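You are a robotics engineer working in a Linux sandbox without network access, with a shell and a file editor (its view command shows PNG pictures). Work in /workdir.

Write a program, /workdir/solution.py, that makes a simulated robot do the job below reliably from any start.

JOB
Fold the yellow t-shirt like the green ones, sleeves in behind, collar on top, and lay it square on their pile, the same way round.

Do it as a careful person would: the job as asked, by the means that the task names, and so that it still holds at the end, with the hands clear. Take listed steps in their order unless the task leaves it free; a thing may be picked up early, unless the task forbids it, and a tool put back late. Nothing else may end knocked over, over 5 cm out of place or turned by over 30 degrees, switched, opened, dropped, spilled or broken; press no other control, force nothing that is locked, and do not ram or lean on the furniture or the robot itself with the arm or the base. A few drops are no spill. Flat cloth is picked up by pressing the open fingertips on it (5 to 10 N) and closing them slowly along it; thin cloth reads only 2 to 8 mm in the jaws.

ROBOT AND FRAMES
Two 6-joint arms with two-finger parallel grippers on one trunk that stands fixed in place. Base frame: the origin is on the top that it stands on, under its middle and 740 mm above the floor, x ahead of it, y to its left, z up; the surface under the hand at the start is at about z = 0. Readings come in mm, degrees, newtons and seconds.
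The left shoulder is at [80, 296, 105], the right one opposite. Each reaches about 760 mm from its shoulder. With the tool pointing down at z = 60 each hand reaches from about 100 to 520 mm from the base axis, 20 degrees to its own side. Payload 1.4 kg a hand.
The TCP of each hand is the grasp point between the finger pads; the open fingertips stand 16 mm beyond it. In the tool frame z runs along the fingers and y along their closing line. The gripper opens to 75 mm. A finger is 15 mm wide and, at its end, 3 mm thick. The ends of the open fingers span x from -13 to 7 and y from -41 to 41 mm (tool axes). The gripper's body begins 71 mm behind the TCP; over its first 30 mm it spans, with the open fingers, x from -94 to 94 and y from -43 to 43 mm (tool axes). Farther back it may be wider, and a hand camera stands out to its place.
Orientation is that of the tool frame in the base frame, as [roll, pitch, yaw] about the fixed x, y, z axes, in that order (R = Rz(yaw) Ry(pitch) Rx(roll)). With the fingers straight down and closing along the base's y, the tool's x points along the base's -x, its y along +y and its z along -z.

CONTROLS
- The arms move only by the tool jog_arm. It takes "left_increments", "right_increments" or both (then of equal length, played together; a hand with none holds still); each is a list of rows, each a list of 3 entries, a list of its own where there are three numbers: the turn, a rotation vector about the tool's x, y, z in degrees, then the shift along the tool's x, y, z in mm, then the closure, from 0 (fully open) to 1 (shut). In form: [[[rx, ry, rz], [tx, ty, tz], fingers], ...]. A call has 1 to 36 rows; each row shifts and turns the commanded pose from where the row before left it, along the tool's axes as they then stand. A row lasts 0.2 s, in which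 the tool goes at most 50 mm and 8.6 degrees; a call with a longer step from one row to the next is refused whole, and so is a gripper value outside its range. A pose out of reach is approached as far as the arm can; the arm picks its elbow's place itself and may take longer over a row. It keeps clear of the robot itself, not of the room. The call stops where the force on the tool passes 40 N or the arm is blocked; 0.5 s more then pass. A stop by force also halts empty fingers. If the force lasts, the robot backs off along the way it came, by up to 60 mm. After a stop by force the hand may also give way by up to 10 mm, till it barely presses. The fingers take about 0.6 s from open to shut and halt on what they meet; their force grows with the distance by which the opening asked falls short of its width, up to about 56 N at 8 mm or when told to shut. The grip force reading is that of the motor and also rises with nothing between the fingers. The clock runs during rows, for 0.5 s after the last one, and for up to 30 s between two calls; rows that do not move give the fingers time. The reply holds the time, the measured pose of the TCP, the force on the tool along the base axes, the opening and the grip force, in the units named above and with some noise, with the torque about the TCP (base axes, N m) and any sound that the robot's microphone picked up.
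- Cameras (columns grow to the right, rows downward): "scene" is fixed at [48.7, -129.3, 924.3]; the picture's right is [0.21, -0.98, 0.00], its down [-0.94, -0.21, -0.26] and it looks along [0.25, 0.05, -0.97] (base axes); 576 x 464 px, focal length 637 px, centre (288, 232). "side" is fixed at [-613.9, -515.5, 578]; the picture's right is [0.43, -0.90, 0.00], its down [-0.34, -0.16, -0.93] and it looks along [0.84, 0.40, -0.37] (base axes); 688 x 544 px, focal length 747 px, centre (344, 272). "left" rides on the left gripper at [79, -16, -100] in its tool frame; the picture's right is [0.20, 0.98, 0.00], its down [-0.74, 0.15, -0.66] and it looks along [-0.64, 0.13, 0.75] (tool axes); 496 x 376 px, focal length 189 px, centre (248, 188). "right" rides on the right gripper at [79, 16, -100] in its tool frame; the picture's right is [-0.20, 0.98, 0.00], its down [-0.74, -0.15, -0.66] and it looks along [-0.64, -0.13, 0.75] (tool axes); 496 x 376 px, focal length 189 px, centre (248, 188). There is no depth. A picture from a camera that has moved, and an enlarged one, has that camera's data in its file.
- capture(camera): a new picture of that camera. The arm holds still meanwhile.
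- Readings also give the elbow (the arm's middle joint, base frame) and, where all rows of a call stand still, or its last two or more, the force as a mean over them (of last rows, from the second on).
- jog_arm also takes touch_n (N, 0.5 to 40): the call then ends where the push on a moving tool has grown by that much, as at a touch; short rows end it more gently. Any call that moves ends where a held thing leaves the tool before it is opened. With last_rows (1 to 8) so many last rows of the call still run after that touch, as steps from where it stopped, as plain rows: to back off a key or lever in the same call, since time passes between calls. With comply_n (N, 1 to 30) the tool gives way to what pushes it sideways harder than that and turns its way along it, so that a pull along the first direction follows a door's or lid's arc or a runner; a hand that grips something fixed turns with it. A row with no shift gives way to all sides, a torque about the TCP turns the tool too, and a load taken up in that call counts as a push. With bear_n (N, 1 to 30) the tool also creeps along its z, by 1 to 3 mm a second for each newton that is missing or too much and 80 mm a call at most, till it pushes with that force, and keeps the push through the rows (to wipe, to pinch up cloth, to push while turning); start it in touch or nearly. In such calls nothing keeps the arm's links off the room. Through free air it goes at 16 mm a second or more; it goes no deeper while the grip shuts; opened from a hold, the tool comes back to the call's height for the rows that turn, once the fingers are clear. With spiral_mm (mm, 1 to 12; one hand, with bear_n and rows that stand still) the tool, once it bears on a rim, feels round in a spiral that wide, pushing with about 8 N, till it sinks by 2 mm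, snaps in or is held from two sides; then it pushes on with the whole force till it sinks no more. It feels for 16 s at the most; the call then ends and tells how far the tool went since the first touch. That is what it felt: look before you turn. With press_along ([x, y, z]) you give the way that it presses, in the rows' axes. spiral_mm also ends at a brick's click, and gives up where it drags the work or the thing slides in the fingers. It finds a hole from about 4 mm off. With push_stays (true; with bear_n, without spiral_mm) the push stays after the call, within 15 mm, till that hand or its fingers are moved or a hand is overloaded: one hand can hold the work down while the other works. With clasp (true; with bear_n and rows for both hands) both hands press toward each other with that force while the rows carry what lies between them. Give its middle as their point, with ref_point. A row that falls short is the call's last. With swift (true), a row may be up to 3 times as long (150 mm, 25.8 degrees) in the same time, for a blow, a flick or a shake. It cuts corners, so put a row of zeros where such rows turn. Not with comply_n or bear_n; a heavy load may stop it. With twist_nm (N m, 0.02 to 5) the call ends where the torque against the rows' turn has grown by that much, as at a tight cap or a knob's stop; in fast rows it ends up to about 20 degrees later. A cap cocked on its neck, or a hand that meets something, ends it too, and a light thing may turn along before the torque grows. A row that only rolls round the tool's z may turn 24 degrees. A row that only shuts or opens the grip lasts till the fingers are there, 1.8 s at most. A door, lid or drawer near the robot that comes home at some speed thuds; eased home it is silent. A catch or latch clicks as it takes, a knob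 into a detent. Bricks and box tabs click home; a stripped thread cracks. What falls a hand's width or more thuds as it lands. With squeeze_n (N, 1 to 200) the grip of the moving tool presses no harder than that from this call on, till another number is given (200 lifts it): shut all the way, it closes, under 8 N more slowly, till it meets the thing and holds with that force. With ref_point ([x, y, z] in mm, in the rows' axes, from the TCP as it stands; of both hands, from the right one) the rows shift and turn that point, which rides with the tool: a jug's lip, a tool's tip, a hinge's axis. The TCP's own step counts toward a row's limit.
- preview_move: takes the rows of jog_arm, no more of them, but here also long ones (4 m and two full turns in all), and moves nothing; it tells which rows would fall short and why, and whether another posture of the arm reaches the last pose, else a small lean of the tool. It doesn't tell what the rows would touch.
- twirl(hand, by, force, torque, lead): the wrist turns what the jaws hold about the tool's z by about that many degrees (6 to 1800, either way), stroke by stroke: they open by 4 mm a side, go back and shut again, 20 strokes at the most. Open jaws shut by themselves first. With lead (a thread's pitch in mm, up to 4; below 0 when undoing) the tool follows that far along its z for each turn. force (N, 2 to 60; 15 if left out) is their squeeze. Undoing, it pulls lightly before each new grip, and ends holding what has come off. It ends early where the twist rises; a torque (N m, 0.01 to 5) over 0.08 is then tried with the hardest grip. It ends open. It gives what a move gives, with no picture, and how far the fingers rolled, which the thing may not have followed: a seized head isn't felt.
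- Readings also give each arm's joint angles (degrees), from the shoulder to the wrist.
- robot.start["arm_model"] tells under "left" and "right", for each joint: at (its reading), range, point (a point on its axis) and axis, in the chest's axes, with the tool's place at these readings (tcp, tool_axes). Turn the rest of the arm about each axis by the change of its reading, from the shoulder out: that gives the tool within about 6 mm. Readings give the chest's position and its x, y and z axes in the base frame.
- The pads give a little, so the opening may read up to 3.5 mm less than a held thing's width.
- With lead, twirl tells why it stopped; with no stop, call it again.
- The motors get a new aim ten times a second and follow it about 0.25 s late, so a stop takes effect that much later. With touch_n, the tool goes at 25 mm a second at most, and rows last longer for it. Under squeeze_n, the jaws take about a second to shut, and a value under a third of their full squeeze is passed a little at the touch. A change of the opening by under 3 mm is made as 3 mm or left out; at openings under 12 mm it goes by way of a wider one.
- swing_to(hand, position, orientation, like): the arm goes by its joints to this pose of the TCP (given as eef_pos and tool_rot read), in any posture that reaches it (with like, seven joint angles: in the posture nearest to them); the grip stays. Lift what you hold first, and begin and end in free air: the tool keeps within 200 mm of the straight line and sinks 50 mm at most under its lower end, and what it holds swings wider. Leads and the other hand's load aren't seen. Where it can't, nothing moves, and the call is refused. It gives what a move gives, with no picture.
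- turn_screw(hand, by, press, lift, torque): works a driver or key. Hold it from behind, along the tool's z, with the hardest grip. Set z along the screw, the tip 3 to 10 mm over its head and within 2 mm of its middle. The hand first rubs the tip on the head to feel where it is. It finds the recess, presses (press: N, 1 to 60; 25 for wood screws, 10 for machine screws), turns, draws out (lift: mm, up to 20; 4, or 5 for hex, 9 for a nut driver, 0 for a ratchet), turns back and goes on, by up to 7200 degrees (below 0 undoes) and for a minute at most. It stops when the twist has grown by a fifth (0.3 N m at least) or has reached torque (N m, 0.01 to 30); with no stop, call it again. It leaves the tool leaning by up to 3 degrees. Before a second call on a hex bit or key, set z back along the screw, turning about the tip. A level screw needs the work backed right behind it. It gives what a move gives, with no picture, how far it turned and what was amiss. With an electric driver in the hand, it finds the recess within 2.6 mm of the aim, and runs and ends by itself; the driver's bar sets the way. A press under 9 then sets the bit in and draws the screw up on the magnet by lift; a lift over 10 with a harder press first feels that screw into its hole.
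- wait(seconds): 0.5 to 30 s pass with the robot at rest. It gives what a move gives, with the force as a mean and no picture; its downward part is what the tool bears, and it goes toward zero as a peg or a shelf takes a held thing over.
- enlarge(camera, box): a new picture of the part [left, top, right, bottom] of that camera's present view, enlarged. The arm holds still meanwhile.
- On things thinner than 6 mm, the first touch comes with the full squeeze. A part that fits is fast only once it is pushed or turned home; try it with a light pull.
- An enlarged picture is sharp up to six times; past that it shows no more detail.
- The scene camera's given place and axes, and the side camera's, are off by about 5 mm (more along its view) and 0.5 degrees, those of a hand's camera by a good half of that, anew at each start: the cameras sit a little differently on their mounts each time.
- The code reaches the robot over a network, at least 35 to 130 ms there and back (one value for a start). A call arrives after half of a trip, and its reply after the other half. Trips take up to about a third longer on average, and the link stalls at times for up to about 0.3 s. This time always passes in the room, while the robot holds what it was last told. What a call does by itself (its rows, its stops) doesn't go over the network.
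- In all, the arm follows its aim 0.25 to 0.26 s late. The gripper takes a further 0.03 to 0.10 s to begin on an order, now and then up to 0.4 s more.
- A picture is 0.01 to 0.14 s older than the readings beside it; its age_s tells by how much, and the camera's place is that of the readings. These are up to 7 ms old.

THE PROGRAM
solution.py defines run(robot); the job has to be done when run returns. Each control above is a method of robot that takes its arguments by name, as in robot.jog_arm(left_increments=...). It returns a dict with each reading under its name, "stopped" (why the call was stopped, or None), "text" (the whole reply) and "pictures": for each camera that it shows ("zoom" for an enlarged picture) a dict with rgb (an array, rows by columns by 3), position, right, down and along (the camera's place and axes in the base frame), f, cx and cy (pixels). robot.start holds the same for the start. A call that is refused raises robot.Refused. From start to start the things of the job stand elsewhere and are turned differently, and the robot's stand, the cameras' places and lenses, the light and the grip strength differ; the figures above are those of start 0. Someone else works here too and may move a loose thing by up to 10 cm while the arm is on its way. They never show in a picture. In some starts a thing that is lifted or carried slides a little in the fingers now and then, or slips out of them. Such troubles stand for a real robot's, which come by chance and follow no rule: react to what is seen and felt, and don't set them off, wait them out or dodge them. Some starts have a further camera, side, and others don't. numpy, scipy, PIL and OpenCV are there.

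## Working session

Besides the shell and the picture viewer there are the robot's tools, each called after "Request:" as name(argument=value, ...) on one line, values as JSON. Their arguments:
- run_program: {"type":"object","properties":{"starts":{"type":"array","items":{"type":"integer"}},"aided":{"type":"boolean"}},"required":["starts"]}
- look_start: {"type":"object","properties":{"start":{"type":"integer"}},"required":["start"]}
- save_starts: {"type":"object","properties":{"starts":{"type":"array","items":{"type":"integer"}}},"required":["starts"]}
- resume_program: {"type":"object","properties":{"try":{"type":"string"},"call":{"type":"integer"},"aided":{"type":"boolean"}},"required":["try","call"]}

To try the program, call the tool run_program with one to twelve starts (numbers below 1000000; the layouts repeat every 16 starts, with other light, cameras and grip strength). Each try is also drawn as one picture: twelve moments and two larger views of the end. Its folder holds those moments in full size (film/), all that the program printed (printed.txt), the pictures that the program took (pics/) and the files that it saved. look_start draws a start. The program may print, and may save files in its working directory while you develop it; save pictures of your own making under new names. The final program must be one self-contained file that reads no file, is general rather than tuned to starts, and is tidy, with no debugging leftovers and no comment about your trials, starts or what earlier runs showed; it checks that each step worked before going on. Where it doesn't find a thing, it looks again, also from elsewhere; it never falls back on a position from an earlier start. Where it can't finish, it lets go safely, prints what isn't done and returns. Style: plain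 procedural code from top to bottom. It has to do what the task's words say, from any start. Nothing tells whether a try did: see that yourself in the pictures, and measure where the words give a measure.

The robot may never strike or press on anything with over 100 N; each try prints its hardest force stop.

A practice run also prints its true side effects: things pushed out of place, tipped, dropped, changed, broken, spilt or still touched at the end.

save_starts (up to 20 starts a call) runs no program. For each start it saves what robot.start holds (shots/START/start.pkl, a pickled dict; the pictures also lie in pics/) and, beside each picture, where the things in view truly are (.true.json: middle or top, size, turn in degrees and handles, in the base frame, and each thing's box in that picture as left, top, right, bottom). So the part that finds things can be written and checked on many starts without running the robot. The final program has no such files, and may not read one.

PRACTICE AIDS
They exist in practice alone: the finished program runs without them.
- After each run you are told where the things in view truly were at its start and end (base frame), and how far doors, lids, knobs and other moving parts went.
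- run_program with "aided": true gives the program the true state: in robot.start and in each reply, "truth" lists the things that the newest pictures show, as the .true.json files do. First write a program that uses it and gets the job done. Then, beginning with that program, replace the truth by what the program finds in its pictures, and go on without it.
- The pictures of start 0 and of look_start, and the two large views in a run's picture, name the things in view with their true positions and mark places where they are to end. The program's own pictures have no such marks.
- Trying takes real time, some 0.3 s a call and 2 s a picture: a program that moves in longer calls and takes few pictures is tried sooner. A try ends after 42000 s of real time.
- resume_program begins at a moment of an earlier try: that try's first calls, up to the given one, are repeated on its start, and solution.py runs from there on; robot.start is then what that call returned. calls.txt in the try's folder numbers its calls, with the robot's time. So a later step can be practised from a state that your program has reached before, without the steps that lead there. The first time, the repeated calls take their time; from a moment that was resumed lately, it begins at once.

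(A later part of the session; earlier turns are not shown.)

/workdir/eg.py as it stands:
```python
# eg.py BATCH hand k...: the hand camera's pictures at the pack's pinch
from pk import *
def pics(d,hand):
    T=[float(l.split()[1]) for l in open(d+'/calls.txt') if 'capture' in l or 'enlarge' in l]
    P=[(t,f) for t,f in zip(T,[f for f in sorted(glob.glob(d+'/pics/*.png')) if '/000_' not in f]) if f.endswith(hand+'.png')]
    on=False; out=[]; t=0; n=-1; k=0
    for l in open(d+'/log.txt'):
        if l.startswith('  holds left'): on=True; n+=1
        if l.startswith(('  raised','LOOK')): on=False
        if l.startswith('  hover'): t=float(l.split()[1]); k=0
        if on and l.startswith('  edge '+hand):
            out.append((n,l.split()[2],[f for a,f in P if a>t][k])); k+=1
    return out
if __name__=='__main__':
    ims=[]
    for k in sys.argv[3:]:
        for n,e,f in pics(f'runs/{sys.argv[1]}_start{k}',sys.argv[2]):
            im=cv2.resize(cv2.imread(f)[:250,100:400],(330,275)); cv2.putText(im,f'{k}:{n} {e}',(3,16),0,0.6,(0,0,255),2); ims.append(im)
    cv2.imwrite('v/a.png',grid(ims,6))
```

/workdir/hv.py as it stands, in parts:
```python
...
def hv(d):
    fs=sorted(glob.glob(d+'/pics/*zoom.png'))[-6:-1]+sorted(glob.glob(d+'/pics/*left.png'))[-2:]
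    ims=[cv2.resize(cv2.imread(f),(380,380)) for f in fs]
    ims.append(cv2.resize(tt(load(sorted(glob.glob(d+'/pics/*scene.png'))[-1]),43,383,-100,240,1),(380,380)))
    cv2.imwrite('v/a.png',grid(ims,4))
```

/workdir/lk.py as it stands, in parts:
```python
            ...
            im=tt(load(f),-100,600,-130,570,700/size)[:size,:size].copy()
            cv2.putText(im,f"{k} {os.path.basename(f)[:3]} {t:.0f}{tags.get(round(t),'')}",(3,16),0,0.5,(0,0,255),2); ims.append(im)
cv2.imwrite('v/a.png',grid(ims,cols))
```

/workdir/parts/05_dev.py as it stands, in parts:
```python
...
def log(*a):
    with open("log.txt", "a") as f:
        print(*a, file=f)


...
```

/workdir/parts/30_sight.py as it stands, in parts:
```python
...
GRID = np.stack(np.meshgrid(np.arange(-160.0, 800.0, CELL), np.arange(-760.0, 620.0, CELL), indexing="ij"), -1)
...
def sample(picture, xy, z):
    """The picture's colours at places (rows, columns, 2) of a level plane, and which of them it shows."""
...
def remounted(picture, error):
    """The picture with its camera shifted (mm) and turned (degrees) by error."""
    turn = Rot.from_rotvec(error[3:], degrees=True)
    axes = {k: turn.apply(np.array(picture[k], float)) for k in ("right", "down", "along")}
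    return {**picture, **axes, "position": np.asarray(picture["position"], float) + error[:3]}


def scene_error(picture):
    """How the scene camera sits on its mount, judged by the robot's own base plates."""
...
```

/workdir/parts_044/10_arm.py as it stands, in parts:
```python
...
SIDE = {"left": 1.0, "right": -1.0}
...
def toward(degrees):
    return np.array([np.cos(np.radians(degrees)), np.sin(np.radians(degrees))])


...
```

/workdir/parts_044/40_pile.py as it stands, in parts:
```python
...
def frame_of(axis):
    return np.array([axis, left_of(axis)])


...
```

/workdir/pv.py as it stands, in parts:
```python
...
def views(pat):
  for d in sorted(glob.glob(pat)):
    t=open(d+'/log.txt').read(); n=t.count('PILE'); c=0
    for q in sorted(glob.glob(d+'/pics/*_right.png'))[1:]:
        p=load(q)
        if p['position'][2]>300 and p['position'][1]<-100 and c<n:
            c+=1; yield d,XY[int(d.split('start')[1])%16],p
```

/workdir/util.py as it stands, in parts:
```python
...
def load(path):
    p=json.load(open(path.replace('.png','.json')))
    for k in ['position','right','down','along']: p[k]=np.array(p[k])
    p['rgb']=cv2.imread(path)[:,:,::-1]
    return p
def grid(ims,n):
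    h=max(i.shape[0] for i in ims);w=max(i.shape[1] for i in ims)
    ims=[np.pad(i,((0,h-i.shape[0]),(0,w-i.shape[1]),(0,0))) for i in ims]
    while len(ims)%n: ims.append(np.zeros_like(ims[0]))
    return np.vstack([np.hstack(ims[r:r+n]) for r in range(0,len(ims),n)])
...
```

```bash
cd /workdir && cat > eg2.py <<'E'
# rectified hand views at the pack's pinch
from eg import *
def arr(s): return [np.array([float(v) for v in re.split(r'[,\s]+',t.strip()) if v]) for t in re.findall(r'\[([^\[\]]*)\]',s)]
def cases(d):
    T=[float(l.split()[1]) for l in open(d+'/calls.txt') if 'capture' in l or 'enlarge' in l]
    P=list(zip(T,[f for f in sorted(glob.glob(d+'/pics/*.png')) if '/000_' not in f]))
    err=scene_error(load(d+'/pics/000_scene.png'))
    on=False; out=[]; n=-1; want={}
    for l in open(d+'/log.txt'):
        if l.startswith('BOX') and not on: bt=float(l.split()[1]); mid=arr(l)[0]; ax=toward(float(l.split(']')[1].split()[0]))
        if l.startswith('  holds left'): on=True; n+=1; sc=remounted(load(min((abs(a-bt),f) for a,f in P if f.endswith('scene.png'))[1]),err); seen=set()
        if l.startswith('  holds'): want[l.split()[1]]=(arr(l)[0],*map(float,l.split(']')[1].split()))
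        if l.startswith(('  raised','LOOK')): on=False
        if l.startswith('  hover'): t=float(l.split()[1]); k={'left':0,'right':0}
        if on and l.startswith('  edge'):
            h=l.split()[1]; f=[f for a,f in P if a>t and f.endswith(h+'.png')][k[h]]; k[h]+=1
            out.append(dict(name=f'{d[-3:]}:{n}',hand=h,f=f,e=l.split()[2],tips=arr(l)[0],scene=sc,mid=mid,axis=ax,want=want[h],first=h not in seen)); seen.add(h)
    return out
if __name__=='__main__':
    R={'left':[],'right':[]}
    for d in sorted(glob.glob('runs/04[47]_*')):
        for c in cases(d):
            if not c['first']: continue
            F=frame_of(c['axis']); o=[]
            for p in (c['scene'],load(c['f'])):
                col,sh=sample(p,GRID,28.0); b=ndimage.binary_opening(sh&(col[...,2]>col[...,0]+3)&(col[...,2]>col[...,1])&(np.linalg.norm(GRID-c['mid'],axis=-1)<110)&(col.sum(-1)>100))
                L=(GRID[b]-c['mid'])@F.T; s=SIDE[c['hand']]
                L=L[L[:,0]>np.percentile(L[:,0],55)]; L=L[s*L[:,1]>np.percentile(s*L[:,1],85)]
                o.append(L.mean(0))
            tp=F@(c['tips'][:2]-c['mid']); err=o[0]-o[1]
            print(c['name'],c['hand'],'mark',o[0].round(),'err',err.round(),'read',tp.round(),'true-wanted station',round(tp[0]+err[0]-c['want'][1]),'e',c['e']); R[c['hand']].append([*err,tp[0]+err[0]-c['want'][1]])
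    for h in R: print(h,np.median(R[h],0).round(),np.std(R[h],0).round())
E
python eg2.py 2>&1 | tail -60
```

```text
128:0 left mark [-22.  19.] err [-2. 14.] read [55. 81.] true-wanted station -1 e 8.5
128:0 right mark [-20. -35.] err [-4.  3.] read [ 61. -94.] true-wanted station 3 e 9.5
130:0 left mark [-19.  41.] err [-4.  9.] read [58. 89.] true-wanted station -3 e 5.5
Traceback (most recent call last):
  File "/workdir/eg2.py", line 28, in <module>
    L=L[L[:,0]>np.percentile(L[:,0],55)]; L=L[s*L[:,1]>np.percentile(s*L[:,1],85)]
               ~~~~~~~~~~~~~^^^^^^^^^^^
IndexError: index -1 is out of bounds for axis 0 with size 0
```

```bash
cd /workdir && cat > eg3.py <<'E'
from eg2 import *
hand=sys.argv[1]; ims=[]; R=[]
for d in sorted(glob.glob(f'runs/{sys.argv[2]}_*')):
    for c in cases(d):
        if not c['first'] or c['hand']!=hand: continue
        s=SIDE[hand]; F=frame_of(c['axis']); A,B=np.meshgrid(np.arange(130,-50,-1.0),s*40+np.arange(90,-90,-1.0),indexing='ij'); xy=c['mid']+np.stack([A,B],-1)@F
        pair=[]; tops=[]
        for p in (c['scene'],load(c['f'])):
            col,sh=sample(p,xy,24.0); im=np.ascontiguousarray((col*sh[...,None])[...,::-1].astype(np.uint8))
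            b=ndimage.binary_opening(sh&(col[...,2]>col[...,0]+8)&(col[...,2]>col[...,1])&(A<40)&(s*B>5)&(s*B<70)&(col.sum(-1)>100),iterations=2)
            tops.append(np.percentile(A[b],97) if b.sum()>20 else np.nan); pair.append(im)
        def px(v): return (int(90+s*40-v[1]),int(130-v[0]))
        tp=F@(c['tips'][:2]-c['mid']); cv2.circle(pair[1],px(tp),3,(0,0,255),1); cv2.circle(pair[0],px([c['want'][1],s*c['want'][2]]),3,(0,0,255),1); cv2.circle(pair[0],px(c['want'][0]+[18,0]),3,(255,0,0),1)
        err=tops[0]-tops[1]; R.append([err,tp[0]+err-c['want'][1]])
        im=np.hstack(pair); cv2.putText(im,f"{c['name']} err {err:.0f} off {R[-1][1]:.0f}",(3,12),0,0.45,(0,0,255),1); ims.append(im)
R=np.array(R); print(np.nanmedian(R,0),np.nanstd(R,0)); cv2.imwrite('v/a.png',grid(ims,5))
E
python eg3.py right '04[47]'; cp v/a.png v/b.png; python eg3.py left '04[47]'; python - <<'E'
import cv2,numpy as np
cv2.imwrite('/workdir/v/a.png',np.vstack([cv2.imread('/workdir/v/b.png'),cv2.imread('/workdir/v/a.png')]))
E
```

```text
[-5.         -2.41129576] [6.00725789 6.84248147]
[0.        1.8911146] [3.81992312 3.5893977 ]
```

View /workdir/v/a.png

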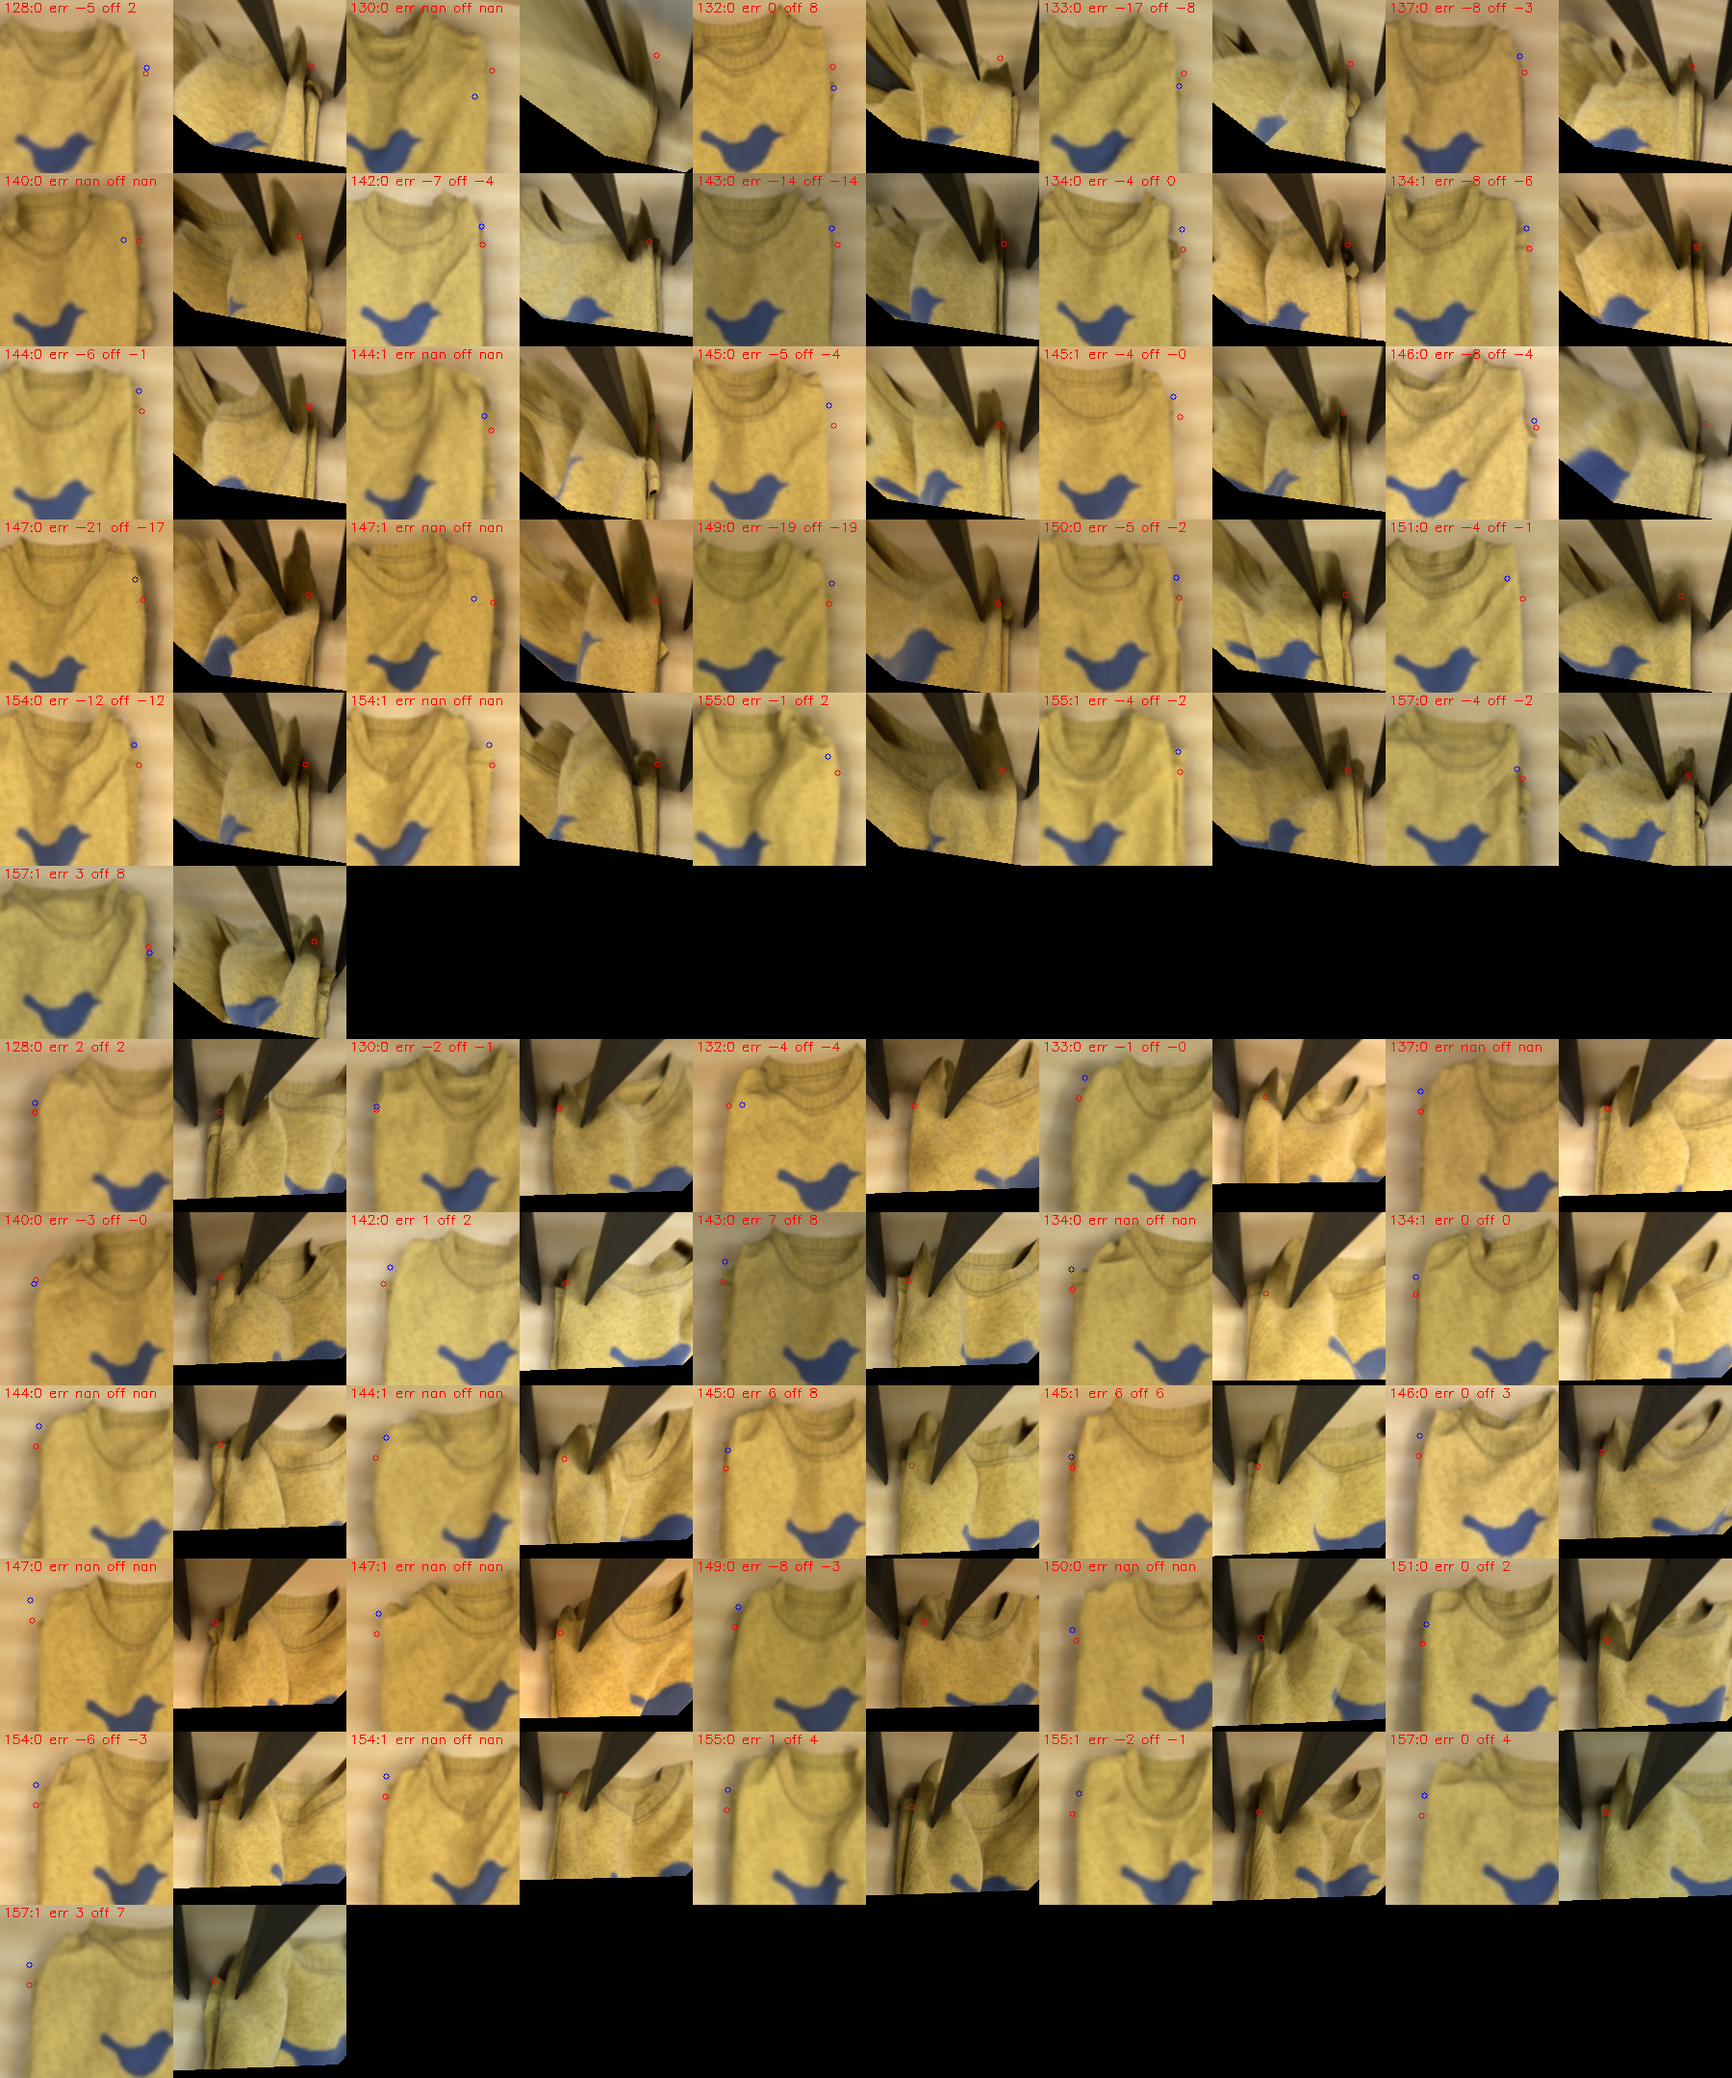

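```bash
cd /workdir && cat > kn.py <<'E'
# kn.py BATCH k...: the right hem corner through the first side fold
from eg2 import *
ims=[]; size=220
for a in sys.argv[2:]:
    k,*n=a.split(':'); d=f'runs/{sys.argv[1]}_start{k}'
    T=[float(l.split()[1]) for l in open(d+'/calls.txt') if 'capture' in l or 'enlarge' in l]
    P=list(zip(T,[f for f in sorted(glob.glob(d+'/pics/*.png')) if '/000_' not in f]))
    L=open(d+'/log.txt').read().split('\n'); starts=[i for i,l in enumerate(L) if l.startswith('STRIP') and L[i-1].startswith('LOOK')]
    i=starts[int(n[0]) if n else 0]; t0=float(L[i].split()[1]); j=next(j for j in range(i+2,len(L)) if L[j].startswith('STRIP')); t1=float(L[j].split()[1])
    print(k,[l.strip() for l in L[i:j] if l.startswith(('  edge left',))],[l.split(' r [')[0].strip() for l in L[i:j] if l.startswith('  pinch')])
    fs=[f for t,f in P if t0-0.3<=t<=t1+0.3 and not f.endswith('right.png')]
    sc=[f for f in fs if f.endswith('scene.png')]; lf=[f for f in fs if f.endswith('left.png')]
    for f in (sc[0],lf[-1],sc[1],sc[-1]):
        im=tt(load(f),230,410,300,480,180/size)[:size,:size].copy() if f.endswith('scene.png') else cv2.resize(cv2.imread(f)[60:260,150:350],(size,size))
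        cv2.putText(im,f'{k} {os.path.basename(f)[:3]}',(3,16),0,0.5,(0,0,255),2); ims.append(im)
cv2.imwrite('v/a.png',grid(ims,8))
E
python kn.py 047 134 144 145 146 147 148 149 150 151 154 155 157 157:1 146:1
```

```text
134 ['edge left 22.5 [330. 256.   3.]', 'edge left 23.5 [315. 267.   4.]', 'edge left -30.5 [301. 280.   2.]', 'edge left 5.5 [332. 255.   3.]'] ['pinch 72.6 l [311,274,0,1,1,120] e[2,5,13] gap 0.0', 'pinch 78.2 l [346,246,1,1,2,120] e[2,10,14] gap 2.5']
144 ['edge left 1.5 [326. 248.   3.]'] ['pinch 61.5 l [335,237,2,1,-1,-60] e[-2,2,15] gap 2.5']
145 ['edge left 8.5 [343. 261.   4.]'] ['pinch 83.4 l [351,252,1,5,4,-53] e[2,1,15] gap 2.7']
146 ['edge left -0.5 [340. 263.   3.]'] ['pinch 64.7 l [347,253,2,4,3,-54] e[-1,1,16] gap 2.3']
147 ['edge left 7.5 [343. 257.   3.]'] ['pinch 66.7 l [351,247,0,4,3,-58] e[0,-1,14] gap 2.7']
148 ['edge left 12.5 [338. 249.   6.]', 'edge left 2.5 [334. 253.   6.]'] ['pinch 135.7 l [346,248,4,2,0,120] e[1,2,15] gap 2.0', 'pinch 146.0']
149 ['edge left 7.5 [336. 261.   5.]'] ['pinch 65.4 l [339,245,0,5,0,-40] e[1,1,12] gap 2.3']
150 ['edge left 3.5 [326. 258.   5.]'] ['pinch 61.3 l [337,249,3,4,3,-56] e[-3,1,14] gap 2.0']
151 ['edge left 6.5 [337. 266.   4.]'] ['pinch 59.6 l [343,256,0,4,3,-54] e[-1,1,13] gap 2.4']
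154 ['edge left 1.5 [341. 260.   3.]'] ['pinch 65.5 l [350,249,1,5,3,-54] e[2,1,15] gap 2.2']
155 ['edge left 5.5 [352. 264.   3.]'] ['pinch 63.3 l [355,255,0,9,3,-37] e[3,3,15] gap 2.9']
157 ['edge left 0.5 [333. 252.   3.]'] ['pinch 79.4 l [343,243,2,4,3,-58] e[-2,1,16] gap 1.9']
157 ['edge left -1.5 [343. 247.   4.]'] ['pinch 502.7 l [352,239,2,3,4,-59] e[-2,4,15] gap 2.2']
146 ['edge left 8.5 [330. 249.   4.]'] ['pinch 503.1 l [343,243,2,1,1,116] e[0,3,15] gap 2.3']
```

View /workdir/v/a.png

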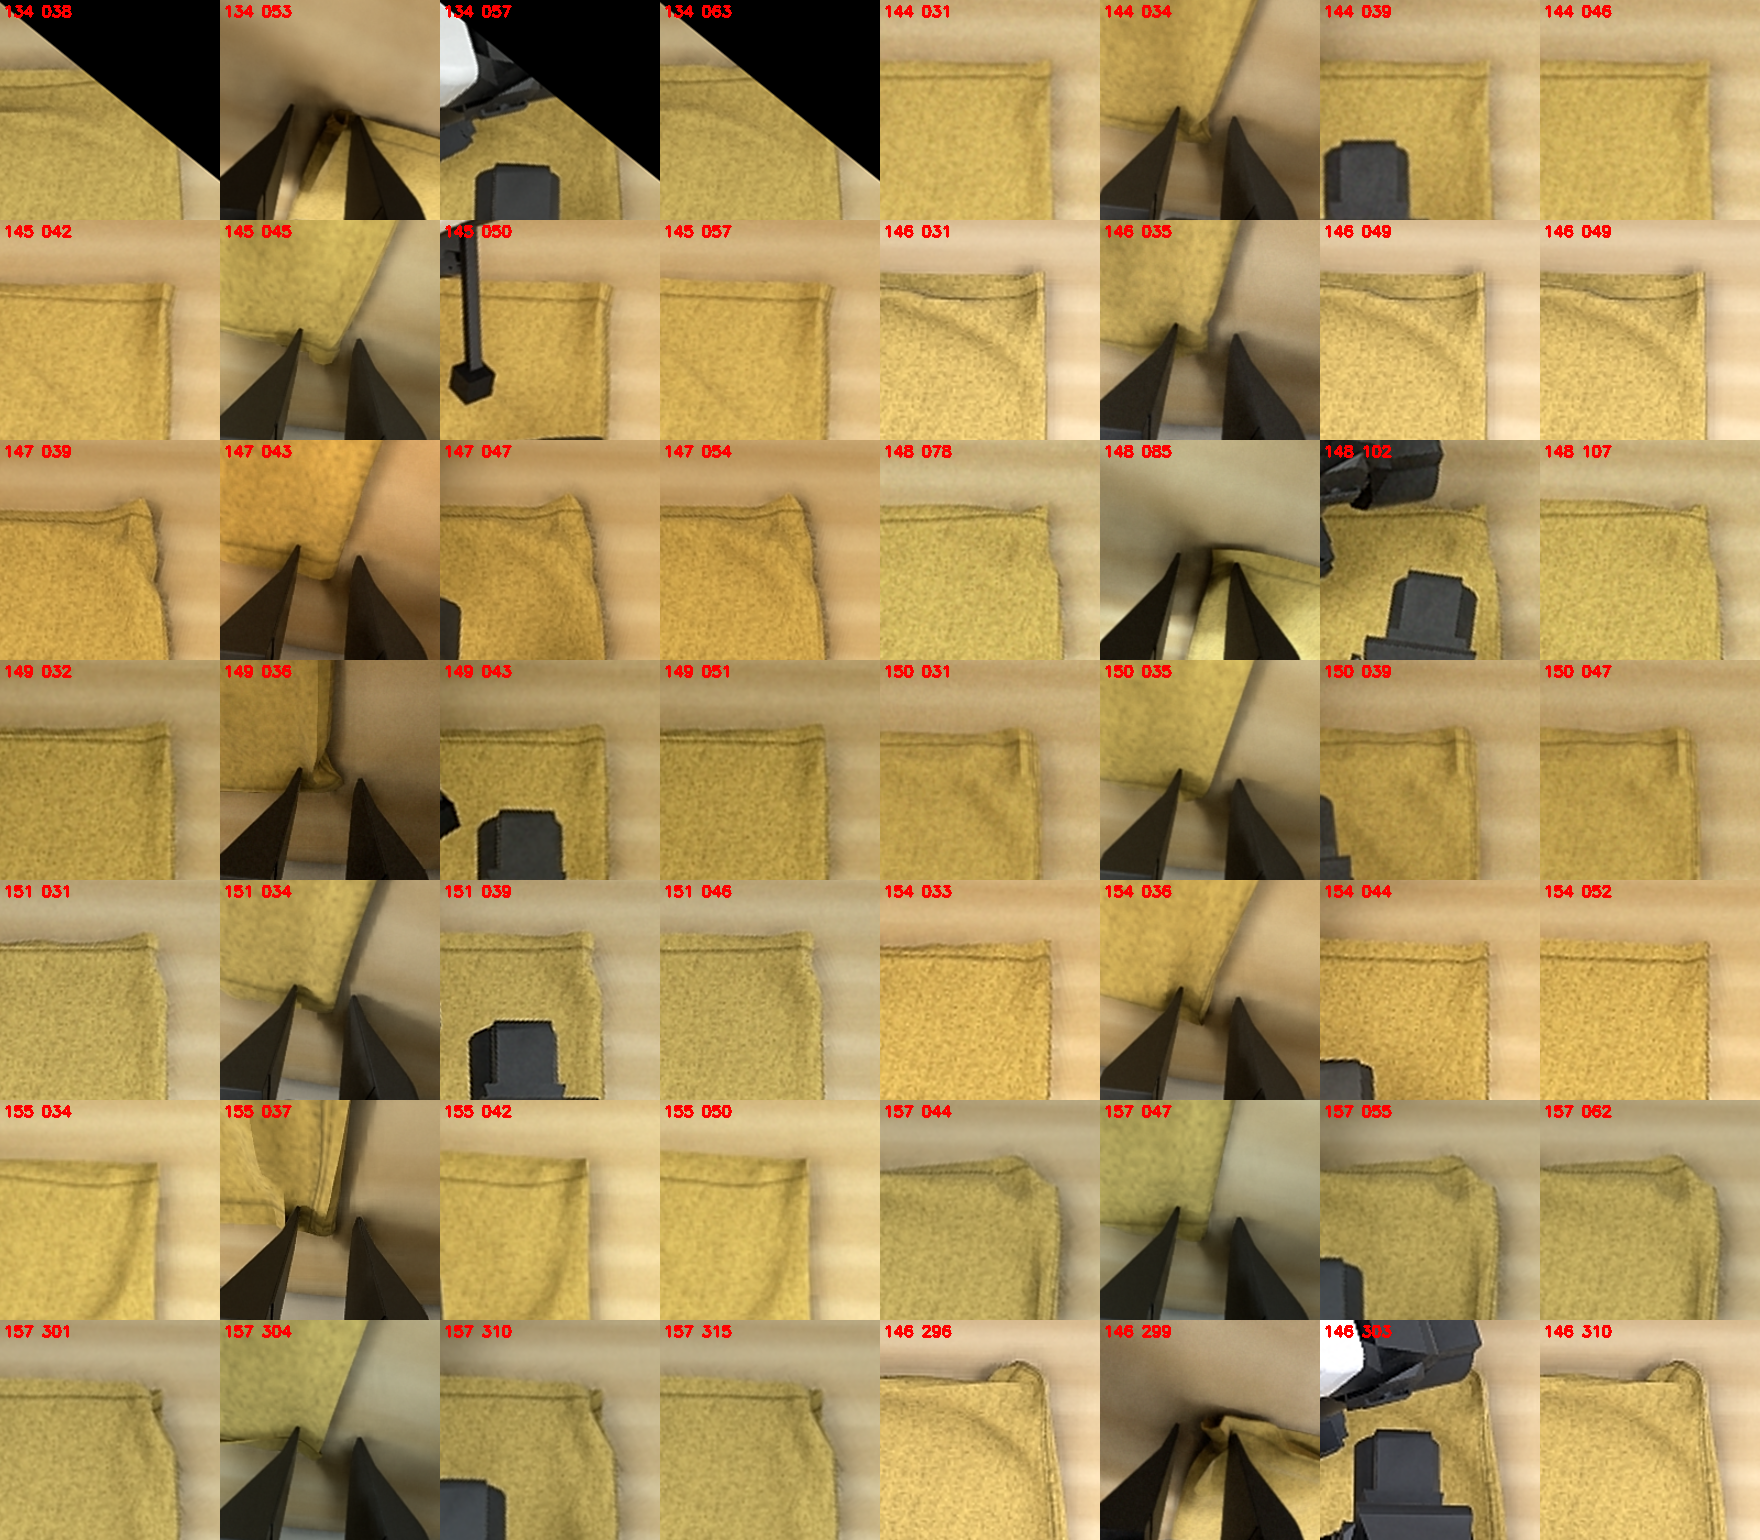

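```bash
cd /workdir && python - <<'E'
s=open('kn.py').read()
s=s.replace("i=starts[int(n[0]) if n else 0]; t0=","i=starts[int(n[0]) if n else 0]; i=next(j for j in range(i+2,len(L)) if L[j].startswith('STRIP')); t0=").replace("tt(load(f),230,410,300,480,180/size)","tt(load(f),210,410,280,480,200/size)")
open('kn.py','w').write(s)
E
python kn.py 047 134 144 145 146 147 148 149 150 151 154 155 157 157:1 146:1
```

```text
134 ['edge left 5.5 [540.  11.  12.]'] ['pinch 95.1 l [542,21,12,34,26,-42] e[20,-15,28] gap 1.9', 'pinch 103.4']
144 ['edge left 3.5 [534.  10.  10.]'] ['pinch 79.8 l [537,21,9,36,26,-40] e[22,-18,27] gap 1.9']
145 ['edge left 8.5 [534.  17.  16.]'] ['pinch 104.0 l [536,24,16,31,20,-39] e[17,-20,28] gap 2.0']
146 ['edge left -1.5 [344. 266.   4.]'] ['pinch 80.7 l [353,258,3,7,7,-52] e[-4,3,16] gap 2.1']
147 ['edge left 7.5 [541.  30.  17.]'] ['pinch 83.8 l [543,37,16,31,21,-41] e[18,-19,27] gap 1.8']
148 ['edge left 34.5 [539.   9.  17.]', 'edge left 17.5 [554. -12.  21.]', 'edge left 13.5 [559. -21.  21.]'] ['pinch 167.0 l [560,-15,22,41,27,-42] e[25,-14,33] gap 1.7']
149 ['edge left -8.5 [538.  18.   8.]', 'edge left 8.5 [538.  24.   6.]'] ['pinch 86.7 l [536,34,3,35,21,-40] e[22,-21,25] gap 1.9']
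150 ['edge left 8.5 [534.  21.  11.]'] ['pinch 79.0 l [536,29,11,31,21,-40] e[18,-17,28] gap 2.0']
151 ['edge left -8.5 [544.  29.  13.]', 'edge left 6.5 [542.  42.  12.]'] ['pinch 79.5 l [539,48,10,23,19,123] e[24,-14,26] gap 2.5']
154 ['edge left 0.5 [541.  12.  10.]'] ['pinch 84.4 l [544,20,8,37,23,-37] e[21,-16,26] gap 1.6']
155 ['edge left 8.5 [531.  18.  10.]'] ['pinch 81.4 l [534,25,8,32,20,-39] e[21,-20,25] gap 2.0']
157 ['edge left 7.5 [546.   8.  16.]'] ['pinch 97.3 l [550,17,15,35,25,-40] e[22,-15,27] gap 1.9']
157 ['edge left 12.5 [541.  16.  14.]', 'edge left 12.5 [544.   8.  14.]', 'edge left 12.5 [553.  -1.  15.]'] ['pinch 524.5 l [552,7,15,39,25,-40] e[27,-14,29] gap 2.6']
146 ['edge left 13.5 [549.  17.  15.]', 'edge left 8.5 [555.   9.  15.]'] ['pinch 524.1 l [556,18,15,37,28,-44] e[23,-15,29] gap 1.8']
```

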